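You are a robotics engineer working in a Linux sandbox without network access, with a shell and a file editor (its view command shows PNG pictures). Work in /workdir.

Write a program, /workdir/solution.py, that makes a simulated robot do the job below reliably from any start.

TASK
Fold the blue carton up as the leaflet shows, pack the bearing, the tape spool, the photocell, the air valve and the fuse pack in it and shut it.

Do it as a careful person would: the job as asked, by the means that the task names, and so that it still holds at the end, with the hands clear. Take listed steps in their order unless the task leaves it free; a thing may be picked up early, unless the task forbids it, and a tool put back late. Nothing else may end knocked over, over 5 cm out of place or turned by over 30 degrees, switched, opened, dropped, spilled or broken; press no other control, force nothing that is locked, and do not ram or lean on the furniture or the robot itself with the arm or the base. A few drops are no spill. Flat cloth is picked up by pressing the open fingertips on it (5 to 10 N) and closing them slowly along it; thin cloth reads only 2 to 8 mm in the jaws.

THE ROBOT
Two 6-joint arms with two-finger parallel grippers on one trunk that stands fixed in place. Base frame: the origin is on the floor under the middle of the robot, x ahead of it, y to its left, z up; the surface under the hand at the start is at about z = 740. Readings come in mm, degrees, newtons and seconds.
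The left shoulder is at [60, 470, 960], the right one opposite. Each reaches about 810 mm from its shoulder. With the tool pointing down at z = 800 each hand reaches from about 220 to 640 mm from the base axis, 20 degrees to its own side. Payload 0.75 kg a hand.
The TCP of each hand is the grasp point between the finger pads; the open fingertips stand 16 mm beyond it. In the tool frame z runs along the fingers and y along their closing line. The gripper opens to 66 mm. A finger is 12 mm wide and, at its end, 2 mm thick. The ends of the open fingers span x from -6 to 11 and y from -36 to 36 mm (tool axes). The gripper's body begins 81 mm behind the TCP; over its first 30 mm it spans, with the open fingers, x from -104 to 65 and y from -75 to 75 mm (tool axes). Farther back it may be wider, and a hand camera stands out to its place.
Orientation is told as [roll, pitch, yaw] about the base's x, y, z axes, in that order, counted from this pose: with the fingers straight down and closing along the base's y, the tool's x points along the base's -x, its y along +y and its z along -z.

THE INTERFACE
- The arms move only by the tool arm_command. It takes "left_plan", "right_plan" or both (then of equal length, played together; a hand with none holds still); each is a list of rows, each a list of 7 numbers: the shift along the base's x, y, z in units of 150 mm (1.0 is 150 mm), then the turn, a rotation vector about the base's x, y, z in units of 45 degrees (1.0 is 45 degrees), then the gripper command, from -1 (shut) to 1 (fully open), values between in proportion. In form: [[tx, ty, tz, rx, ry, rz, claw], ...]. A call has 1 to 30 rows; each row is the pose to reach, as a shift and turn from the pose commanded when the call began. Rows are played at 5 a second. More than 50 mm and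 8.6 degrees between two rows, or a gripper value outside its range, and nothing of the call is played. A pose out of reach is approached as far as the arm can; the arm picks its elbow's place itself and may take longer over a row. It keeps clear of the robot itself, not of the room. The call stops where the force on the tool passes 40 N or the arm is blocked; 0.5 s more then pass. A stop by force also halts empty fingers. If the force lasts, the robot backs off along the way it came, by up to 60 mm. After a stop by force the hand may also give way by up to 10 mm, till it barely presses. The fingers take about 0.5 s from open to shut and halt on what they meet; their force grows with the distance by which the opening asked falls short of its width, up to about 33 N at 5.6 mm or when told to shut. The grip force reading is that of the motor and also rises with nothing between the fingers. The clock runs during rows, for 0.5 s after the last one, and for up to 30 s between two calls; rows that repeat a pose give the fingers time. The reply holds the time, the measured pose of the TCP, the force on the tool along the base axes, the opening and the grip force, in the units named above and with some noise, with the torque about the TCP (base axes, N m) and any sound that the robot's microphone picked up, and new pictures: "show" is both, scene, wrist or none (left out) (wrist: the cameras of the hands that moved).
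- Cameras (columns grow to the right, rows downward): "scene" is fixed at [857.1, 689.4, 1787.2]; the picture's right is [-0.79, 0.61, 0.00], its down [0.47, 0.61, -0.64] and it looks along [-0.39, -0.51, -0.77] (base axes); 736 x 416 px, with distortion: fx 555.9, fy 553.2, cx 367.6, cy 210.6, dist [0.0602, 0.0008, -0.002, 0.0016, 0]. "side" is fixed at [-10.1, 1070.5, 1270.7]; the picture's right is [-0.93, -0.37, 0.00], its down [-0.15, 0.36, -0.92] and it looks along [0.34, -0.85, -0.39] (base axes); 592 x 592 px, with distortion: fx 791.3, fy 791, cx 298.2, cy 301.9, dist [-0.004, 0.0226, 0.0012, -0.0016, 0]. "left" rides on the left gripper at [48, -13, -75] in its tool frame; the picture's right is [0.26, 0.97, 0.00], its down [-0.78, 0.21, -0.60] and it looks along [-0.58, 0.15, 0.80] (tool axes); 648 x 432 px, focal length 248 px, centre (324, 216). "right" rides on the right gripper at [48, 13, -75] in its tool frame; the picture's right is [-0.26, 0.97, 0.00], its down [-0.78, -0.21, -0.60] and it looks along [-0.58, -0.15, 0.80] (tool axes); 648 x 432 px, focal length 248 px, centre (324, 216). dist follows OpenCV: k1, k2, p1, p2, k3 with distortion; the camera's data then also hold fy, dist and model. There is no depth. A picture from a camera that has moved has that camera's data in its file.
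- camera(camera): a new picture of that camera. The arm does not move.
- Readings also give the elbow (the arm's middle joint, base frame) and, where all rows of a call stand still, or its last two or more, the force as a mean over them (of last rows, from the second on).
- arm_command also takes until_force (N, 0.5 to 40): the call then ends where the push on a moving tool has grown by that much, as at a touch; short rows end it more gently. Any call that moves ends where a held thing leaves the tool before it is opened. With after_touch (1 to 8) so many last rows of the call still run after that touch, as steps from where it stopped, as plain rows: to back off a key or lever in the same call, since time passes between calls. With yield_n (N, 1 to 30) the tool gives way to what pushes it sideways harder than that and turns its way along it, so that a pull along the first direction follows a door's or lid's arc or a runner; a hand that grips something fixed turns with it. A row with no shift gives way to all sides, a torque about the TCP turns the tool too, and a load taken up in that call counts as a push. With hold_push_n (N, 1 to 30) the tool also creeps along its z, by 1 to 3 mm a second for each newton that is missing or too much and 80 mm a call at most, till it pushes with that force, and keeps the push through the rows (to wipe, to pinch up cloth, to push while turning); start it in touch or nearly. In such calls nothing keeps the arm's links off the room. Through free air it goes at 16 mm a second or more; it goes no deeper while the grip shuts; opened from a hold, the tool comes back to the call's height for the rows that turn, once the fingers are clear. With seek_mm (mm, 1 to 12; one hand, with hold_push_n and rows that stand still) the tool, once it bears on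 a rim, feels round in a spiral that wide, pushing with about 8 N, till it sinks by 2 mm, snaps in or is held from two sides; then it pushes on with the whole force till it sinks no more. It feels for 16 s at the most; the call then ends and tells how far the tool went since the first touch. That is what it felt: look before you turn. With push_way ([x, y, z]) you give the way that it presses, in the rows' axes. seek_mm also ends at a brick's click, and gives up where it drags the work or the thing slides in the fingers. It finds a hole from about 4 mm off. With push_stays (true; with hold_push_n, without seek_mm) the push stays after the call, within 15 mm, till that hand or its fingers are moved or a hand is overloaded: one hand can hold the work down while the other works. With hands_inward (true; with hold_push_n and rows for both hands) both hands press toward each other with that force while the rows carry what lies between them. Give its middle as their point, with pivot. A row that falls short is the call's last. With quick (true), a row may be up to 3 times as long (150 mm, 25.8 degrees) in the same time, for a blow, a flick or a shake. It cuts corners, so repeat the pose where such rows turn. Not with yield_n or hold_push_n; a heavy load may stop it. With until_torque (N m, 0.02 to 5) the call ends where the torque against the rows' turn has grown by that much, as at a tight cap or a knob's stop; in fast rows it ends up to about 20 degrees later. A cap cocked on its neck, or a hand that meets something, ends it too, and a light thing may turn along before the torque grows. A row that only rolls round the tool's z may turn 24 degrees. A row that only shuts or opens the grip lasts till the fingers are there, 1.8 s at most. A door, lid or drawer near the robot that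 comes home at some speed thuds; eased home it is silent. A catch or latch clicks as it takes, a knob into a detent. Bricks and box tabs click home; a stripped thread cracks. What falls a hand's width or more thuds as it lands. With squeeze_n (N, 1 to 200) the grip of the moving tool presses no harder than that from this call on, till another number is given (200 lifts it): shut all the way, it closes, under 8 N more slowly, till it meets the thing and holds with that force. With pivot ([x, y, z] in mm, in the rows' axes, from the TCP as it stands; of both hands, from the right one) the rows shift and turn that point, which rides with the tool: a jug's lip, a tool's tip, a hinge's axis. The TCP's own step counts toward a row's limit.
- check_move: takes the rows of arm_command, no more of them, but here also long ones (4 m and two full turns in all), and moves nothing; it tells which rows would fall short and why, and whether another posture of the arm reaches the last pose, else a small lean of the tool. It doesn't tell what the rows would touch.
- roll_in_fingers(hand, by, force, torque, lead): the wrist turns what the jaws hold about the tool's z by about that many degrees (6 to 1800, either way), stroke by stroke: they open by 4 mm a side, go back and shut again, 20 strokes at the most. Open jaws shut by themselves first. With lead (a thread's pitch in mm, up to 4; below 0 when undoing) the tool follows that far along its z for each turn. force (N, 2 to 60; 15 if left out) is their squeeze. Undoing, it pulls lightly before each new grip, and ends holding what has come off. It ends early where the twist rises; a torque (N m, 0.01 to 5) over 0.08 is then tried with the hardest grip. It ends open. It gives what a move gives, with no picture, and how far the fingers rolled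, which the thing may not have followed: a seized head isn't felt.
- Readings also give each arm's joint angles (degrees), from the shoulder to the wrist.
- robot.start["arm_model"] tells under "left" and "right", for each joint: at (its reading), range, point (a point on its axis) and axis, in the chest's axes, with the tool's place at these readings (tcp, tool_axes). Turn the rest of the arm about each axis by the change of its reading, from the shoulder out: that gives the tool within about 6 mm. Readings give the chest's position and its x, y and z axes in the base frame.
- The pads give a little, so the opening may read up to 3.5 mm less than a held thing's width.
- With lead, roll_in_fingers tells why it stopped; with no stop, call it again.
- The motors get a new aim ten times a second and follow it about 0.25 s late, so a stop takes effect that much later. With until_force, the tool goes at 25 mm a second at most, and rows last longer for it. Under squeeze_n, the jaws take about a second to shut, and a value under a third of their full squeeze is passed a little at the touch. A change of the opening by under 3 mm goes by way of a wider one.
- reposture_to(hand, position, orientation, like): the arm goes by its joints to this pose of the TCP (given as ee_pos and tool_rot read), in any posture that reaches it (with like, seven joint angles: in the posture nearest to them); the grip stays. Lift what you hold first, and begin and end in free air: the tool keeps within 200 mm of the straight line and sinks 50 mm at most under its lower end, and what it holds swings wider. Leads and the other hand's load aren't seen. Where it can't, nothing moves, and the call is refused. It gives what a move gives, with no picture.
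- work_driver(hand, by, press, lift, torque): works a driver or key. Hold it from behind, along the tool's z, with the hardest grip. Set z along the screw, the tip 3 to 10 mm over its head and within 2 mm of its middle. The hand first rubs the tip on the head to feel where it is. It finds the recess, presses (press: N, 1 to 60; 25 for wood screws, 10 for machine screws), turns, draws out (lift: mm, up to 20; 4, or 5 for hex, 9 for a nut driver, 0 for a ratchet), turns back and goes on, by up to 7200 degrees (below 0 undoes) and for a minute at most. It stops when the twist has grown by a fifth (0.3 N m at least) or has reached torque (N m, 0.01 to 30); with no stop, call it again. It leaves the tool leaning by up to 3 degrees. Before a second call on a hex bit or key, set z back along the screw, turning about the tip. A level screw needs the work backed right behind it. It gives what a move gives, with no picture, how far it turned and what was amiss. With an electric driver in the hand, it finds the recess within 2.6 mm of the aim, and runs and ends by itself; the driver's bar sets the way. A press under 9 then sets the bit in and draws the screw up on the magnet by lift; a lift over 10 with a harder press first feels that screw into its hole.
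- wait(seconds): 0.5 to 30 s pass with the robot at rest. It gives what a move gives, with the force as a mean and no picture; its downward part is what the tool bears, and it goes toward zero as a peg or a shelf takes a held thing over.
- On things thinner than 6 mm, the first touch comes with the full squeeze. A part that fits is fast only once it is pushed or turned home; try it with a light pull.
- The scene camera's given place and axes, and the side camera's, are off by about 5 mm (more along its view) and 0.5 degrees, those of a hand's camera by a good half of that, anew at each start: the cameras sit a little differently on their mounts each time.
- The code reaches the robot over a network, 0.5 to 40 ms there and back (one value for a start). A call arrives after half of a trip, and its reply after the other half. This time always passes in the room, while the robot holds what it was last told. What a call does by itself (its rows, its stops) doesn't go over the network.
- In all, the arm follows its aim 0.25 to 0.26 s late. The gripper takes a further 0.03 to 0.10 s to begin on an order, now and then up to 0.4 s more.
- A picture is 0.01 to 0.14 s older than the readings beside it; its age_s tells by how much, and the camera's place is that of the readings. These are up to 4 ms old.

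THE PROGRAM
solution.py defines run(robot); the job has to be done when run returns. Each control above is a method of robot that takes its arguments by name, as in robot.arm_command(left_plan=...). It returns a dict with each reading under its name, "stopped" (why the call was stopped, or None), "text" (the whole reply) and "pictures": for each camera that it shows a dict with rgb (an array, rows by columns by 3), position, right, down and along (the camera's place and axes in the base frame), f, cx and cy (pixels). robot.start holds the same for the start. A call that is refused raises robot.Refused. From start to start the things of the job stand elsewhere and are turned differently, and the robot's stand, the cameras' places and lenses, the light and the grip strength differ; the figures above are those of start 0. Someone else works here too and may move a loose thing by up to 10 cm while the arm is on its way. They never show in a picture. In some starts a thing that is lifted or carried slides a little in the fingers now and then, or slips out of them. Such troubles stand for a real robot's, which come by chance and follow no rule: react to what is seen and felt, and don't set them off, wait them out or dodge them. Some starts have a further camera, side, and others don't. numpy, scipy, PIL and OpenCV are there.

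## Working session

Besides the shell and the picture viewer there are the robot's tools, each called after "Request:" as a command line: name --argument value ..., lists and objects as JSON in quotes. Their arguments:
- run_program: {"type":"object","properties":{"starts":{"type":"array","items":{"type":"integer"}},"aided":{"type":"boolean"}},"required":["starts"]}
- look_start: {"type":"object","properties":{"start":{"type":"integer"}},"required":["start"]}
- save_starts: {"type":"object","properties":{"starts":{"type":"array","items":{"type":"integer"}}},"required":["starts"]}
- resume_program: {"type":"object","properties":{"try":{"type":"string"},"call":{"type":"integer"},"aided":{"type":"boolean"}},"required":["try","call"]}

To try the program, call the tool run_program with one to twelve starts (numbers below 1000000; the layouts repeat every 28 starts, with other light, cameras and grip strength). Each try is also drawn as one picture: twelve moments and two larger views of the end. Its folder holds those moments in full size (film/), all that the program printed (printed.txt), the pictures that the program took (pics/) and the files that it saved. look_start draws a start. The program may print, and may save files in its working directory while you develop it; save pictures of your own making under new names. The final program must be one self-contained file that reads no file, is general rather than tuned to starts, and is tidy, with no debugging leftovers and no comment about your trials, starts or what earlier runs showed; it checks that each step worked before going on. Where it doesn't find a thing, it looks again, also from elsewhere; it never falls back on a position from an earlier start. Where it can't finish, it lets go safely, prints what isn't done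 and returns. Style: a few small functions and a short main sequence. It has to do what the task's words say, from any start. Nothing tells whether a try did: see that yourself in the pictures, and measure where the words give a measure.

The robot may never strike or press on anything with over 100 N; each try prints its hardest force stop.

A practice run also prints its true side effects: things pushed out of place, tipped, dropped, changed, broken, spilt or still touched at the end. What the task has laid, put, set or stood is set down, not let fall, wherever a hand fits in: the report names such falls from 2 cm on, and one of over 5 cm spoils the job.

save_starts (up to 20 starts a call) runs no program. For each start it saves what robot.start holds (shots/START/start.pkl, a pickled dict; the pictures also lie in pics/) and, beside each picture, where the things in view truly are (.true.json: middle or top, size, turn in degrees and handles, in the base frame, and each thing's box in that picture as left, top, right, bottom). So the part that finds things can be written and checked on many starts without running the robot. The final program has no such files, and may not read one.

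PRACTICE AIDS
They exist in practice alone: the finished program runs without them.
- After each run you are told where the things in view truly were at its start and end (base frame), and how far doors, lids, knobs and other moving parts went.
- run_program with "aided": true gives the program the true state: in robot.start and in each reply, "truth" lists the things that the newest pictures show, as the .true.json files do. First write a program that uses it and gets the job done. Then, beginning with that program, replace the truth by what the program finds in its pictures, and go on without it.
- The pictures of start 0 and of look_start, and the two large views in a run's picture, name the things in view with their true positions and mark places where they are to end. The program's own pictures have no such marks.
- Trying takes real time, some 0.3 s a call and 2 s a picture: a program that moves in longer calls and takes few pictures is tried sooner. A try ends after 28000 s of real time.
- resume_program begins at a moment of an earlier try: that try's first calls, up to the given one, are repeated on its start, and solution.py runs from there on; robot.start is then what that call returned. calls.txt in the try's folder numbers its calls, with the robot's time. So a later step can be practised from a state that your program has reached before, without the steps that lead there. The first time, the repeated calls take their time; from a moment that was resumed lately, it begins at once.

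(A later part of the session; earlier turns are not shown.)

```bash
cd /workdir && ls && wc -l src/*.py && cat src/a_arm.py src/c_hands.py
```

```text
an.sh
dev
lg.sh
mk.sh
mockall.sh
out.sh
pics
runs
shots
sm.sh
solution.py
src
start0
tmp
tools
  258 src/a_arm.py
  281 src/b_see.py
   67 src/b_things.py
   83 src/c_hands.py
  155 src/d_pack.py
  307 src/e_job.py
   22 src/f_main.py
 1173 total
import contextlib
import copy
import functools

import cv2
import numpy as np
from scipy.ndimage import map_coordinates
from scipy.optimize import approx_fprime
from scipy.spatial import KDTree
from scipy.spatial.transform import Rotation

X, Y, Z = np.eye(3)
TABLE = 740.0
OPEN = 66.0
BITE = 14.0
TRIES = 4
SIDES = ("near", X), ("far", -X)
DOWN = np.diag([-1.0, 1.0, -1.0])
TIP = np.array([4.0, 0.0, 16.0])
LINKS = np.array([[0, 0, 0], [59.55, 0, 300], [0, 0, 200], [0, 0, 100], [0, 0, 104.7], [0, 0, 95]])
LIMITS = np.array([[-175, -104, 2, -175, -105, -175], [175, 70, 178, 175, 126, 175]])
STIFFNESS = np.radians([75, 275, 290, 76, 160, 10.4])


class Failed(Exception):
    """A step did not do what it should."""


def unit(v):
    return v / np.linalg.norm(v, axis=-1, keepdims=True)


def turn(degrees):
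    """Rotation matrix of a rotation vector."""
    return cv2.Rodrigues(np.radians(degrees))[0]


def turn_of(R):
    return np.degrees(Rotation.from_matrix(R).as_rotvec())


def arc(a, b, degrees):
    """The direction so many degrees from a toward b."""
    return a * np.cos(np.radians(degrees)) + b * np.sin(np.radians(degrees))


def wrap(degrees):
    return (degrees + 180) % 360 - 180


def tool_axes(lean, facing):
    """Tool axes with the fingers leaning so many degrees toward x and y, and the camera looking that way."""
    z = unit(np.tan(np.radians(lean)) - Z)
    y = unit(np.cross(facing, z))
    return np.stack([np.cross(y, z), y, z], 1)


class Arm:
    """One arm. Moves are queued in true coordinates, with sag, friction and a wanted push fed forward."""

    def __init__(self, name, reply):
        self.name, self.side = name, 1 if name == "left" else -1
        self.shoulder = np.array([60.0, 470.0 * self.side, 960.0])
        self.error = np.zeros(19)
        self.read(reply)
        self.halt()
        self.sent, self.gap, self.point, self.finger, self.lags = self.reading, OPEN, TIP, 0, []

    def halt(self):
        """Drop what is queued, and go on from where the arm is."""
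        self.q, self.way, self.push, self.rows = self.joints, np.zeros(6), 0 * Z, []

    def read(self, reply):
        self.joints = np.delete(np.array(reply[self.name + "_joint angles"], float), 2)
        R = Rotation.from_euler("xyz", reply[self.name + "_tool_rot"], degrees=True).as_matrix() @ DOWN
        self.reading = np.array(reply[self.name + "_ee_pos"], float), R
        self.width = reply[self.name + "_gripper_width"]
        self.force = np.linalg.norm(reply[self.name + "_ft_force"])

    def chain(self, q):
        """Joint points, joint axes, TCP and tool axes of the nominal arm."""
        p, R, points, axes = self.shoulder, np.eye(3), [], []
        roll = -self.side * Z
        for angle, axis, link in zip(q, (roll, Y, Y, roll, Y, roll), LINKS):
            points.append(p)
            axes.append(R @ axis)
            R = R @ turn(axis * angle)
            p = p + R @ link
        return np.array(points), np.array(axes), p, R

    def inverse(self, p, R):
        wrist = p - LINKS[4:, 2].sum() * R[:, 2] - self.shoulder
        a, b, d = np.linalg.norm(LINKS[1]), LINKS[2:4, 2].sum(), np.linalg.norm(wrist)
        if d > a + b - 1:
            raise Failed("out of reach")
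        kink = np.arctan2(LINKS[1, 0], LINKS[1, 2])
        q1 = np.arctan2(wrist[1], wrist[0])
        q2 = np.arccos(wrist[2] / d) - np.arccos((a * a + d * d - b * b) / (2 * a * d)) - kink
        q3 = np.pi - np.arccos((a * a + b * b - d * d) / (2 * a * b)) + kink
        M = Rotation.from_euler("ZY", [q1, q2 + q3]).as_matrix().T @ R
        q4, q5, q6 = np.arctan2(M[1, 2], M[0, 2]), np.arccos(min(M[2, 2], 1)), np.arctan2(M[2, 1], -M[2, 0])
        both = np.degrees([[q1, q2, q3, q4, q5, q6], [q1, q2, q3, q4 + np.pi, -q5, q6 + np.pi]])
        return wrap(both * [-self.side, 1, 1, -self.side, 1, -self.side])

    def true_tool(self, q, error):
        """Tool pose with joint offsets, a shifted and tilted mount and longer links."""
        points, _, p, R = self.chain(q + error[:6])
        p = p + unit(points[2] - points[1]) * error[11] + unit(points[4] - points[2]) * error[12]
        tilt = turn([*error[9:11], 0])
        return self.shoulder + error[6:9] + tilt @ (p - self.shoulder), tilt @ R

    def true_view(self, view, error, wobble=np.zeros(6)):
        """A view of this hand's camera, from where that truly is. The wobble shifts and turns the hand further."""
        (p0, R0), (p, R) = self.chain(view.joints)[2:], self.true_tool(view.joints, error)
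        R, view = turn(wobble[3:]) @ R, copy.copy(view)
        view.position = p + wobble[:3] + R @ ((view.position - p0) @ R0 + error[13:16])
        view.axes = R @ turn(error[16:]) @ R0.T @ view.axes
        return view

    def outward(self, place):
        return (place - self.shoulder) * [1, 1, 0]

    def strain(self, place):
        """How far a place lies beyond easy reach, or too near the robot's stand."""
        return max(np.linalg.norm(self.outward(place)) - 590, 320 - place[0])

    def lean_for(self, place):
        """How the fingers must lean to reach a place on the table."""
        out = self.outward(place)
        return unit(out) * np.interp(np.linalg.norm(out), [560, 640, 675, 725], [0, 17, 28, 46])

    def trailing(self, place):
        """Tool axes with which a fingertip slides on the table without digging in."""
        out = self.outward(place)
        return tool_axes(self.lean_for(place) + unit(out) * np.interp(np.linalg.norm(out), [380, 540], [-22, 0]), out)

    def offset(self, gap):
        return self.point + Y * self.finger * gap / 2

    def aim(self):
        """Where the working point is wanted, and the tool's axes."""
        p, R = self.true_tool(self.q, self.error)
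        return p + R @ self.offset(self.gap), R

    def tip(self):
        """Where the working point is."""
        p, R = self.true_tool(self.joints, self.error)
        return p + self.reading[0] - self.chain(self.joints)[2] + R @ self.offset(self.width)

    def solve(self, p, R, gap, near=None):
        """Joint readings that truly put the working point at p."""
        p = p - R @ self.offset(gap)
        p1, R1 = p, R
        for _ in range(3):
            both = self.inverse(p1, R1) - self.error[:6]
            q = both[0 if near is None else np.abs(both - near).sum(1).argmin()]
            p2, R2 = self.true_tool(q, self.error)
            p1, R1 = p1 + p - p2, R @ R2.T @ R1
        if (q < LIMITS[0]).any() or (q > LIMITS[1]).any():
            raise Failed("beyond a joint's range")
        return q

    def loads(self):
        """Per joint, the terms that its lag is made of: offset, weight, friction and friction under weight."""
        points, axes, _, R = self.chain(self.q)
        masses = (points[1] + points[2]) / 2, (points[2] + points[4]) / 2, points[4] + R @ [-12, 0, 100]
        weight = np.zeros(6)
        for mass, n in zip(masses, (2, 3, 6)):
            weight[:n] += (np.cross(mass - points[:n], -0.00785 * Z) * axes[:n]).sum(1)
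        return np.stack([np.ones(6), weight, -self.way, -self.way * abs(weight)], 1)

    def lag(self):
        """How far each joint will rest from its command, by a prior and by the free moves so far."""
        prior = np.array([[0, 0, .11, 0], [.1, .11, .15, .08], [.1, .11, .15, .1],
                          [0, .55, .23, 0], [0, .55, .2, 0], [0, 0, .2, 0]])
        A = np.tile(np.diag((0.12 / np.array([.15, .05, .12, .03])) ** 2), (6, 1, 1))
        b = np.einsum("jab,jb->ja", A, prior)
        for loads, lag in self.lags:
            loads = loads * (abs(loads[:, 2:3]) > 0.95)
            A, b = A + loads[:, :, None] * loads[:, None], b + loads * lag[:, None]
        return (self.loads() * np.linalg.solve(A, b[..., None])[..., 0]).sum(1)

    def queue(self, q, gap, push):
        self.way = np.clip(self.way + (q - self.q) / 0.1, -1, 1)
        self.q, self.gap, self.push = q, gap, push
        points, axes, p, R = self.chain(q)
        torque = np.cross(axes, p + R @ self.offset(gap) - points) @ push / 1000
        p, R = self.chain(q - self.lag() + torque / STIFFNESS)[2:]
        p0, R0 = self.rows[-1][:2] if self.rows else self.sent
        spin = turn_of(R @ R0.T)
        n = int(max(np.linalg.norm(p - p0) / 48, np.linalg.norm(spin) / 8.4)) + 1
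        self.rows += [(p0 + (p - p0) * k / n, turn(spin * k / n) @ R0, gap) for k in range(1, n + 1)]

    def to(self, p=None, R=None, gap=None, push=None, step=20, rows=1):
        """Queue a straight move; what is left out stays."""
        (p0, R0), gap0, push0 = self.aim(), self.gap, self.push
        p, R, gap, push = (old if new is None else new for old, new in zip((p0, R0, gap0, push0), (p, R, gap, push)))
        spin = turn_of(R @ R0.T)
        n = max(rows, int(max(np.linalg.norm(p - p0) / step, np.linalg.norm(spin) / 7)) + 1)
        for k in np.arange(1, n + 1) / n:
            g = gap0 + (gap - gap0) * k
            self.queue(self.solve(p0 + (p - p0) * k, turn(spin * k) @ R0, g, self.q), g, push0 + (push - push0) * k)

    def by(self, shift, **more):
        self.to(self.aim()[0] + shift, **more)

    def fly(self, p, R, gap, bulge=0 * Z):
        """Queue a move by the joints through free air, bowed out by bulge and easing in at its end."""
        q0, q1 = self.q, self.solve(p, R, gap)
        p, R = self.true_tool((q0 + q1) / 2, self.error)
        bow = (self.inverse(p + bulge, R)[0] - self.inverse(p, R)[0]) * [1, 1, 1, 0, 0, 0]

        def joints(k):
            return q0 + (q1 - q0) * k + 4 * k * (1 - k) * bow
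        poses = [self.chain(joints(k))[2:] for k in np.linspace(0, 1, 9)]
        n = int(8 * max(max(np.linalg.norm(a[0] - b[0]) / 42, np.linalg.norm(turn_of(a[1] @ b[1].T)) / 8)
                        for a, b in zip(poses, poses[1:]))) + 1
        for k in [*range(1, n), n - 0.4, n - 0.1, n]:
            self.queue(joints(k / n), gap, 0 * Z)


class Rig:
    """The robot with its two arms."""

    def __init__(self, robot):
        self.robot = robot
        self.arms = [Arm(name, robot.start) for name in ("left", "right")]

    def play(self, free=False, show="none", **options):
        """Play what the arms have queued, together. Moves that end in free air teach the joints' lag."""
        moving = [arm for arm in self.arms if arm.rows]
        while n := min(30, max(len(arm.rows) for arm in self.arms)):
            plans = {}
            for arm in (arm for arm in moving if arm.rows):
                rows, arm.rows = (arm.rows + arm.rows[-1:] * n)[:n], arm.rows[n:]
                p0, R0 = arm.sent
                plans[arm.name + "_plan"] = [np.r_[(p - p0) / 150, turn_of(R @ R0.T) / 45, gap / 33 - 1].tolist()
                                             for p, R, gap in rows]
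                arm.sent = rows[-1][:2]
            last = not any(arm.rows for arm in moving)
            reply = self.robot.arm_command(**plans, show=show if last else "none", **options)
            for arm in self.arms:
                arm.read(reply)
            if reply["stopped"] or "out of reach" in reply["text"]:
                for arm in moving:
                    arm.halt()
                    arm.sent = arm.chain(arm.q - arm.lag())[2:]
                raise Failed(reply["stopped"] or "out of reach")
        for arm in (arm for arm in moving if free and not arm.push.any()):
            lags = arm.joints - arm.inverse(*arm.sent)
            arm.lags += [(arm.loads(), lag) for lag in lags if np.abs(lag - arm.lag()).max() < 1]
        return reply

    def repose(self, arm, p):
        """Bring an arm to a pose with the fingers down, at which its command is known exactly."""
        arm.q, arm.push, arm.sent = arm.inverse(p, DOWN)[0], 0 * Z, (p, DOWN)
        arm.read(self.robot.reposture_to(hand=arm.name, position=p.tolist(), orientation=[0, 0, 0],
                                         like=np.insert(arm.q, 2, 0).tolist()))


class Hands(Tracker):
    """Basic moves, given in the carton's frame."""

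    def at(self, p):
        return self.origin + self.axes @ p

    def local(self, p):
        return (p - self.origin) @ self.axes

    def tool(self, lean, facing):
        return tool_axes(self.axes @ lean, self.axes @ facing)

    def other(self, arm):
        return self.arms[arm is self.arms[0]]

    def inward(self, arm):
        return Y if arm is self.front else -Y

    def use(self, arm, R, out=0 * Z):
        """Work with the lower corner of the fingertip on the side toward out, or of both."""
        arm.point = TIP + X * np.clip(-40 * R[2, 0], -5.5, 5.5)
        arm.finger = np.sign(R[:, 1] @ self.axes @ out)

    def move(self, arm, p=None, push=None, **more):
        arm.to(None if p is None else self.at(p), push=None if push is None else self.axes @ push, **more)

    def shove(self, arm, p, push, **more):
        """Move with a push on the card, which the other hand, holding it, meets."""
        self.move(arm, p, push, **more)
        holder = self.other(arm)
        self.move(holder, push=push * [-0.6, -0.6, 0] + holder.push * Z, rows=max(1, len(arm.rows) - len(holder.rows)))

    def rise(self, arm, height=80):
        if arm.push.any():
            arm.to(push=0 * Z)
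        arm.by(Z * max(0, TABLE + height - arm.aim()[0][2]), step=25)

    def hover(self, arm, p, R, gap=OPEN, out=0 * Z, bow=1):
        """Fly to p, clear of the parts and the walls, and over the lid if that stands in between."""
        start, R0, top = self.local(arm.aim()[0]), arm.aim()[1], self.carton.top()
        height = np.clip(top[2] + 24, 45, 76)
        self.rise(arm, height)
        self.use(arm, R, out)
        if top[2] > 120 and (start - top)[1] * (p - top)[1] < 0:
            for end in (start, p):
                arm.fly(self.at(top + 60 * np.sign(end - top) * Y + 25 * Z), R, gap)
        bow = min(bow, np.linalg.norm((p - start)[:2]) / 150 + np.linalg.norm(turn_of(R @ R0.T)) / 90)
        arm.fly(self.at(p + Z * max(0, height - p[2])), R, gap, bow * (top[2] < 120) * (50 * arm.side * Y + 40 * Z))
        self.move(arm, p)

    def park(self, arm):
        inward = self.inward(arm)
        self.hover(arm, 50 * Y - 280 * inward + 130 * Z, self.tool(10 * inward, inward))

    def hold(self, arm, p, lean, facing, force=16):
        """Press the card down with shut fingers."""
        self.hover(arm, p + 45 * Z, self.tool(lean, facing), 0)
        self.play(free=True)
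        self.move(arm, p + 12 * Z)
        self.move(arm, p + 4 * Z, rows=2)
        self.move(arm, push=-force * Z, rows=2)
        self.play()

    def touch(self, places):
        """Set fingertips down on the table, and return the heights at which they meet it."""
        for arm, p in places.items():
            self.move(arm, p, step=10)
            self.move(arm, push=-7 * Z, rows=2)
        self.play()
        return {arm: self.local(arm.tip())[2] for arm in places}

    def view(self, arm):
        return View(self.play(free=True, show="wrist"), arm)

    def look(self, *arms, moved=2):
        """Finish the moves queued, and measure the carton with these hands' cameras."""
        reply = self.play(free=True, show="wrist")
        views = [View(reply, arm) for arm in arms]
        self.measure(views)
        if not all(self.fit(view, moved * (view is views[0])) for view in views):
            raise Failed("the carton is not as it was expected")
```

```bash
cd /workdir && cat src/e_job.py src/f_main.py
```

```text
def wall_tip(wall, roll):
    """Where a fingertip lies behind the end of the front wall, raised and rolled over by these angles."""
    inner = wall + roll
    return (-81.6 * Y + 2.5 * Z + 48 * arc(-Y, Z, wall) + 6.7 * arc(-Y, Z, wall + roll / 2) + 46.4 * arc(-Y, Z, inner)
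            + np.interp(inner, [100, 220], [5, 1.5]) * arc(-Y, Z, inner - 90) - 11 * arc(-Y, Z, max(inner, 85)))


def on_lid(wall, lid, along_lid, flap=0, along_flap=0):
    """A point on the outside of the lid or its flap, with the creases at these angles."""
    return (81.6 * Y + 1.5 * Z + 48.1 * arc(Y, Z, wall) + along_lid * arc(Y, Z, wall + lid)
            + along_flap * arc(Y, Z, wall + lid + flap) + 1.5 * arc(Y, Z, wall + lid + flap - 90))


def lid_tip(wall, lid):
    """Where a fingertip lies behind the end of the lid."""
    return on_lid(wall, lid, 154) + Z - 18 * arc(Y, Z, max(wall + lid, 48))


class Job(Packer):
    """The folding. Each step looks first and does what is still missing, so it can be repeated."""

    def slide(self, goal):
        """Cage the flat blank between two fingertips in opposite notches, and move it."""
        pairs = [{self.front: np.array([98.0 * sign, -142, 0]), self.back: np.array([-110.0 * sign, 141, 0])}
                 for sign in (1, -1)]
        notches = min(pairs, key=lambda pair: max(arm.strain(self.at(p)) for arm, p in pair.items()))
        for arm, p in notches.items():
            self.hover(arm, p + 80 * Z, arm.trailing(self.at(p)), bow=0)
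        self.look(*self.arms, moved=4)
        for arm, p in notches.items():
            self.move(arm, p * [1.15, 1.07, 0] + 20 * Z, gap=0, rows=4)
        for arm, height in self.touch({arm: p * [1.15, 1.07, 0] + Z for arm, p in notches.items()}).items():
            notches[arm][2] = height
        for pose in np.linspace(self.pose, goal, int(abs(goal - self.pose) @ [1, 1, 3] / 12) + 2):
            self.place(pose)
            for arm, p in notches.items():
                way = unit(p - self.local(arm.aim()[0]))
                self.move(arm, p, 2 * way - unit(p) - 3 * Z, R=arm.trailing(self.at(p)), step=12)
        self.play()
        for arm, p in notches.items():
            arm.to(arm.tip(), push=0 * Z)
            self.move(arm, 1.1 * p + 30 * Z)
            self.move(arm, p + 80 * Z, gap=OPEN)
        self.look(*self.arms, moved=8)

    def pull(self, goal):
        """Move the carton by its near side, once that stands."""
        arm, p = self.front, 97 * X - 20 * Y + 25 * Z
        self.park(self.back)
        self.play(free=True)
        self.hover(arm, p, self.tool(15 * Y, Y), 40)
        arm.to(gap=0, rows=3)
        self.play()
        self.place(goal)
        self.move(arm, p, R=self.tool(15 * Y, Y), step=12)
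        arm.to(rows=2)
        arm.to(gap=OPEN, rows=3)
        self.rise(arm, 110)
        self.look(arm, moved=8)

    def centre(self, forward=0):
        """Bring the carton to where both hands reach it."""
        for _ in range(4):
            if (abs(self.pose - self.work_pose(forward)) < [10, 16, 3.5]).all():
                return
            (self.slide if self.carton["near side"] < 60 else self.pull)(self.work_pose(forward))
        raise Failed("the carton does not come along")

    def sweep(self, arm, hinge, out, width, start, top):
        """Turn a panel up with one fingertip, which bites on its cut edge and then rolls round it."""
        edge, slack, bite = hinge + width * out + Z, 0 * Z, BITE * (start < 40)
        self.move(arm, edge + 6 * out + 20 * Z)
        if bite:
            edge[2] = self.touch({arm: edge + 6 * out})[arm]
            self.shove(arm, edge, -3 * Z - bite * out, rows=5)
            self.shove(arm, edge, -1 * Z - bite * out)
            self.play()
            slack = self.local(arm.tip()) - edge

        def tip(angle):
            return (edge + slack * max(0, 1 - angle / 90) + width * (arc(out, Z, angle) - out)
                    + np.interp(angle, [50, 90], [0, 1]) * (1.5 * arc(out, Z, angle - 90) - 4 * arc(out, Z, angle)))
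        for angle in [*range(0, 24, 4), *np.linspace(24, top, (top - 24) // 7 + 1)][0 if bite else 6:]:
            biting = np.interp(angle, [45, 85, 110], [bite, -2, 0])
            self.shove(arm, tip(angle), 220 / width * min(1, angle / 13) * arc(Z, -out, min(angle, 155))
                       - biting * arc(out, Z, angle), gap=np.interp(angle, [50, 100], [OPEN, 30]))
        self.peek()
        for force in range(12, 33, 4):
            if top > 150 and arm.force < 29 and self.local(arm.tip())[2] > edge[2] + 13:
                self.move(arm, push=force * arc(Z, -out, 160), rows=2)
                self.peek()
        self.move(arm, push=-biting / 2 * arc(out, Z, top))
        for angle in (0.8 * top, 0.65 * top, 0.5 * top):
            self.shove(arm, tip(angle), 0 * Z)
        self.move(arm, tip(0.5 * top) + 10 * out)

    def fold(self, arm, name, hinge, out, width, R, top, wanted):
        """Pry a panel up and bend it over, until it springs back no farther than to the angle wanted."""
        for _ in range(8):
            self.hover(arm, hinge + (width + 6) * out + 72 * Z, R, out=out)
            self.look(arm, moved=3)
            angle = sum(self.carton[crease] for crease in self.watched[0])
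            if angle >= wanted:
                return
            self.sweep(arm, hinge, out, width, angle, top if angle > 8 else 45)
            self.carton[name] = wanted if angle > 8 else 12
        raise Failed(f"the {name} does not stay up")

    def side_tool(self, arm, out):
        return self.tool(-8 * out + (22 if out[0] > 0 else 40) * self.inward(arm), self.inward(arm))

    def hold_base(self, arm):
        self.centre()
        if arm.push.any():
            return
        self.park(self.other(arm))
        self.play(free=True)
        if arm is self.front:
            self.hold(arm, 10 * Y - 10 * X, 42 * Y + 8 * X, Y)
        else:
            self.hold(arm, 40 * Y, -40 * Y, -Y)

    def fold_sides(self):
        for where, out in SIDES:
            self.hold_base(self.front)
            self.watched = [{where + " side": range(0, 109, 6)}, {where + " front ear": range(-60, 13, 6)},
                            {where + " back ear": range(-60, 13, 6)}]
            self.fold(self.back, where + " side", 96.5 * out + 40 * Y, out, 48.2, self.side_tool(self.back, out),
                      top=152, wanted=68)

    def fold_ear(self, arm, where, out):
        end, name = -self.inward(arm), f"{where} {'front' if arm is self.front else 'back'} ear"
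        top = 135 if arm is self.front else 163
        self.watched = [{where + " side": range(54, 103, 8), name: range(-60, 115, 6)}]

        def tip(angle):
            return 97 * out + 78.3 * end + 46 * arc(end, -out, angle) + 3 * arc(out, end, angle) + 11 * Z
        for _ in range(4):
            self.hover(arm, tip(0) + 65 * Z, self.side_tool(arm, out), out=out)
            self.look(arm)
            if self.carton[name] > top / 2 - 10:
                return
            start = max(self.carton[name] - 35, -70)
            self.move(arm, tip(start) + 60 * Z)
            self.move(arm, tip(start))
            for angle in np.linspace(start, top, int((top - start) / 10)):
                self.move(arm, tip(angle), 1.5 * arc(-out, -end, angle), gap=np.interp(angle, [90, 130], [OPEN, 20]))
            self.play()
            for angle in np.linspace(top, top / 2 - 7, 6):
                self.move(arm, tip(angle), 0 * Z)
            self.carton[name] = top / 2
        raise Failed(f"the {name} does not stay in")

    def right_side(self, arm, out):
        self.hover(arm, 135 * out - 30 * Y + 34 * Z, self.side_tool(arm, out), out=out)
        self.move(arm, 98 * out - 30 * Y + 36 * Z, -2 * out, step=10)
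        self.play()
        self.move(arm, 120 * out - 30 * Y + 40 * Z, 0 * Z)

    def fold_ears(self, end):
        arm = getattr(self, end)
        for where, out in SIDES[::-1]:
            self.hold_base(self.other(arm))
            self.fold_ear(arm, where, out)
            if end == "front" and self.carton[where + " side"] < 78:
                self.right_side(arm, out)
                self.fold_ear(arm, where, out)

    def wall_tool(self, lean):
        return self.tool(lean * Y - 10 * X, -X)

    def roll_wall(self, arm):
        """From under its end, raise the front wall and roll it over the ears."""
        self.hover(arm, wall_tip(10, 0) - 15 * Y, self.wall_tool(22), 0, Y)
        for wall, roll in np.linspace((10, 0), (80, 20), 10):
            push = 3 * arc(Z, Y, wall + roll) - np.interp(wall, [30, 60], [8, 0]) * arc(-Y, Z, wall)
            self.shove(arm, wall_tip(wall, roll), push, rows=3 if wall == 10 else 1)
        for roll in range(30, 181, 5):
            wall = np.interp(roll, [20, 60, 180], [80, 87, 90])
            p = wall_tip(wall, roll)
            self.shove(arm, p, 8 * arc(Z, Y, min(180, wall + roll + 25)) * (roll < 165),
                       R=self.wall_tool(np.interp(roll, [30, 130], [22, 0])), gap=p[1] + 83 + (180 - roll) / 15)
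            if roll in (60, 90, 120, 150): self.peek()  # dev
        self.shove(arm, None, 0 * Z, gap=0, rows=2)

    def latch_wall(self, arm):
        """Pinch the foot of the doubled wall and rock it, so that its tabs find their slots."""
        self.shove(arm, -60 * Y + 12 * Z, 0 * Z, R=self.wall_tool(-12), gap=30, rows=3)
        self.use(arm, arm.aim()[1])
        self.move(arm, -77 * Y + 10 * Z, gap=0, rows=3)
        for lean in (-12, -6, 0, 6, 0, -6):
            self.move(arm, R=self.wall_tool(lean), rows=3)
            self.peek()
        arm.to(gap=40, rows=3)

    def fold_front(self):
        arm = self.front
        self.hold_base(self.back)
        self.watched = [{"front wall": range(0, 91, 10), "wall top": range(0, 91, 45), "inner wall": range(0, 101, 10)}]
        self.fold(arm, "inner wall", -131 * Y, -Y, 51.7, self.wall_tool(12), top=55, wanted=12)
        self.watched = [{"front wall": range(30, 91, 10), "wall top": range(30, 91, 30), "inner wall": range(30, 121, 15)}]
        self.roll_wall(arm)
        self.play()
        self.latch_wall(arm)
        self.carton["front wall"] = self.carton["wall top"] = self.carton["inner wall"] = 90
        self.hover(arm, -110 * Y + 80 * Z, self.wall_tool(0))
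        self.look(arm)
        if self.carton["front wall"] < 84:
            raise Failed("the front wall has not latched")

    def fold_lid_edges(self):
        self.park(self.back)
        self.hold(self.front, 217 * Y, 40 * Y - 8 * X, Y)
        for where, out in SIDES:
            self.watched = [{where + " wing": range(0, 121, 6)}]
            self.fold(self.back, where + " wing", 92 * out + 250 * Y, out, 39.4, self.tool(-8 * out - 42 * Y, -Y),
                      top=175, wanted=84)
        self.watched = [{"flap": range(0, 121, 6)}]
        self.fold(self.back, "flap", 282.9 * Y - 25 * X, Y, 39.5, self.tool(8 * X - 15 * Y, -X), top=125, wanted=55)

    def raise_back(self):
        """Tip the lid up by the root of its flap, then get under it and stand the back wall up."""
        arm, R = self.back, self.tool(-42 * Y, -X)
        self.watched = [{"back wall": range(0, 61, 6), "lid": range(0, 43, 3)}]
        self.hold(self.front, -10 * Y, 30 * Y + 6 * X, -X)
        for _ in range(5):
            self.hover(arm, 325 * Y + 75 * Z, R, out=Y)
            self.look(arm)
            if self.carton["back wall"] > 25:
                return
            if self.carton["lid"] < 10:
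                self.move(arm, 315 * Y + 5 * Z)
                for lid in np.linspace(0, 40, 8):
                    self.shove(arm, on_lid(0, lid, 153.2, 67, 4), arc(Z, -Y, lid) - 10 * arc(Y, Z, lid), rows=1 if lid else 6)
                self.shove(arm, lid_tip(0, 18) + 25 * Y + 20 * Z, 0 * Z)
                continue
            self.move(arm, lid_tip(0, self.carton["lid"]) + 25 * Y)
            for wall in np.linspace(0, 90, 14):
                push = 1.5 * arc(Z, -Y, wall + 25) - np.interp(wall, [10, 40], [5, 0]) * arc(Y, Z, wall + 15)
                self.shove(arm, lid_tip(wall, min(30, 14 + wall)), push, rows=1 if wall else 3, step=30)
            self.play()
            for wall in np.linspace(90, 20, 8):
                self.shove(arm, lid_tip(wall, 5 + wall / 4), 0 * Z, step=30)
            self.move(arm, 325 * Y + 75 * Z)
            self.carton["back wall"] = 40
        raise Failed("the back wall does not come up")

    def shut_lid(self):
        front, back = self.front, self.back
        self.park(back)
        self.hover(front, -100 * Y + 90 * Z, self.tool(25 * Y, Y))
        self.look(front)
        self.hold(front, -80 * Y + 48 * Z - 60 * X, 52 * Y - 5 * X, Y, 9)
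        self.hover(back, 325 * Y + 120 * Z, self.tool(-42 * Y, -X), out=Y)
        self.move(back, 20 * X + lid_tip(20, 10))
        for wall, lid in np.linspace((35, 14), (75, 45), 8):
            self.move(back, 20 * X + lid_tip(wall, lid), arc(Z, -Y, wall + lid), step=30)
        for wall, lid, r in np.linspace((80, 52, 130), (87, 64, 55), 6):
            self.move(back, 20 * X + on_lid(wall, lid, r), 150 / r * arc(Z, -Y, wall + lid), step=30)
        self.play()
        back.finger = -back.finger
        self.move(back, 20 * X + on_lid(88, 66, 110), R=self.tool(-17 * Y, -X))
        self.move(back, 20 * X + on_lid(88, 66, 42))
        self.move(back, R=self.tool(-34 * Y, -X), rows=2)
        self.move(back, 20 * X + on_lid(88, 66, 53))
        self.peek()  # dev
        self.move(front, push=0 * Z)
        self.move(front, -110 * Y + 85 * Z - 60 * X)
        self.carton["back wall"], self.carton["lid"] = 88, 72
        self.hover(front, on_lid(88, 70, 153.2, 60, 20) - 25 * Y, self.tool(45 * Y, -X), 0)
        self.move(back, 20 * X + on_lid(88, 72, 55), R=self.tool(-30 * Y, -X), rows=2)
        self.watched = [{"back wall": range(70, 95, 4), "lid": range(45, 97, 3)}, {"flap": range(50, 101, 6)}]
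        self.peek()  # dev
        for flap in range(60, 111, 10):
            self.move(front, on_lid(88, 72, 153.2, flap, 20), (flap - 60) / 6 * arc(Y, Z, 250 + flap))
        self.peek()  # dev
        for lid in range(74, 83, 2):
            self.move(front, on_lid(88, lid, 153.2, 182 - lid, 20))
            self.move(back, 20 * X + on_lid(88, lid, 55), R=self.tool((lid - 102) * Y, -X))
        self.peek()  # dev
        self.move(front, -95 * Y + 70 * Z, 0 * Z, rows=3)
        self.play()
        self.move(back, 20 * X + on_lid(90, 91, 55), -10 * Z, R=self.tool(-15 * Y, -X), rows=4)
        self.peek()  # dev
        self.move(front, -95 * Y + 95 * Z)
        self.move(front, -55 * Y + 95 * Z)
        self.move(front, -55 * Y + 50 * Z, -8 * Z)
        self.play()
        self.rise(back, 120)
        self.play()
        self.carton["lid"], self.carton["flap"] = 93, 87
        self.park(back)
        self.park(front)
        self.look(front, moved=6)
        if self.carton["back wall"] + self.carton["lid"] < 176:
            raise Failed("the lid has sprung open")

    def steps(self):
        return ([("clear room for the blank", self.clear_room), ("bring the blank within reach", self.centre),
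                 ("fold the sides up", self.fold_sides)]
                + [(f"fold the {end} ears in", functools.partial(self.fold_ears, end)) for end in ("back", "front")]
                + [("fold and latch the front wall", self.fold_front), ("pull the tray forward", lambda: self.centre(65)),
                   ("fold the lid's wings and flap", self.fold_lid_edges), ("fold the back wall up", self.raise_back)]
                + [(f"pack the {part.name}", functools.partial(self.pack, part)) for part in self.parts]
                + [("shut the lid", self.shut_lid)])


def attempt(job, name, step):
    """Try a step a few times. After a failure, let go and look at everything again."""
    for _ in range(TRIES):
        try:
            if job.lost:
                job.survey()
            step()
            return True
        except (Failed, job.robot.Refused) as why:
            print(f"Could not {name}: {why}")
            job.let_go()
    return False


def run(robot):
    job = Job(robot)
    steps = job.steps()
    while steps and attempt(job, *steps[0]):
        steps.pop(0)
    print("Not done: " + ", ".join(name for name, _ in steps) if steps else "The carton is packed and shut.")
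```

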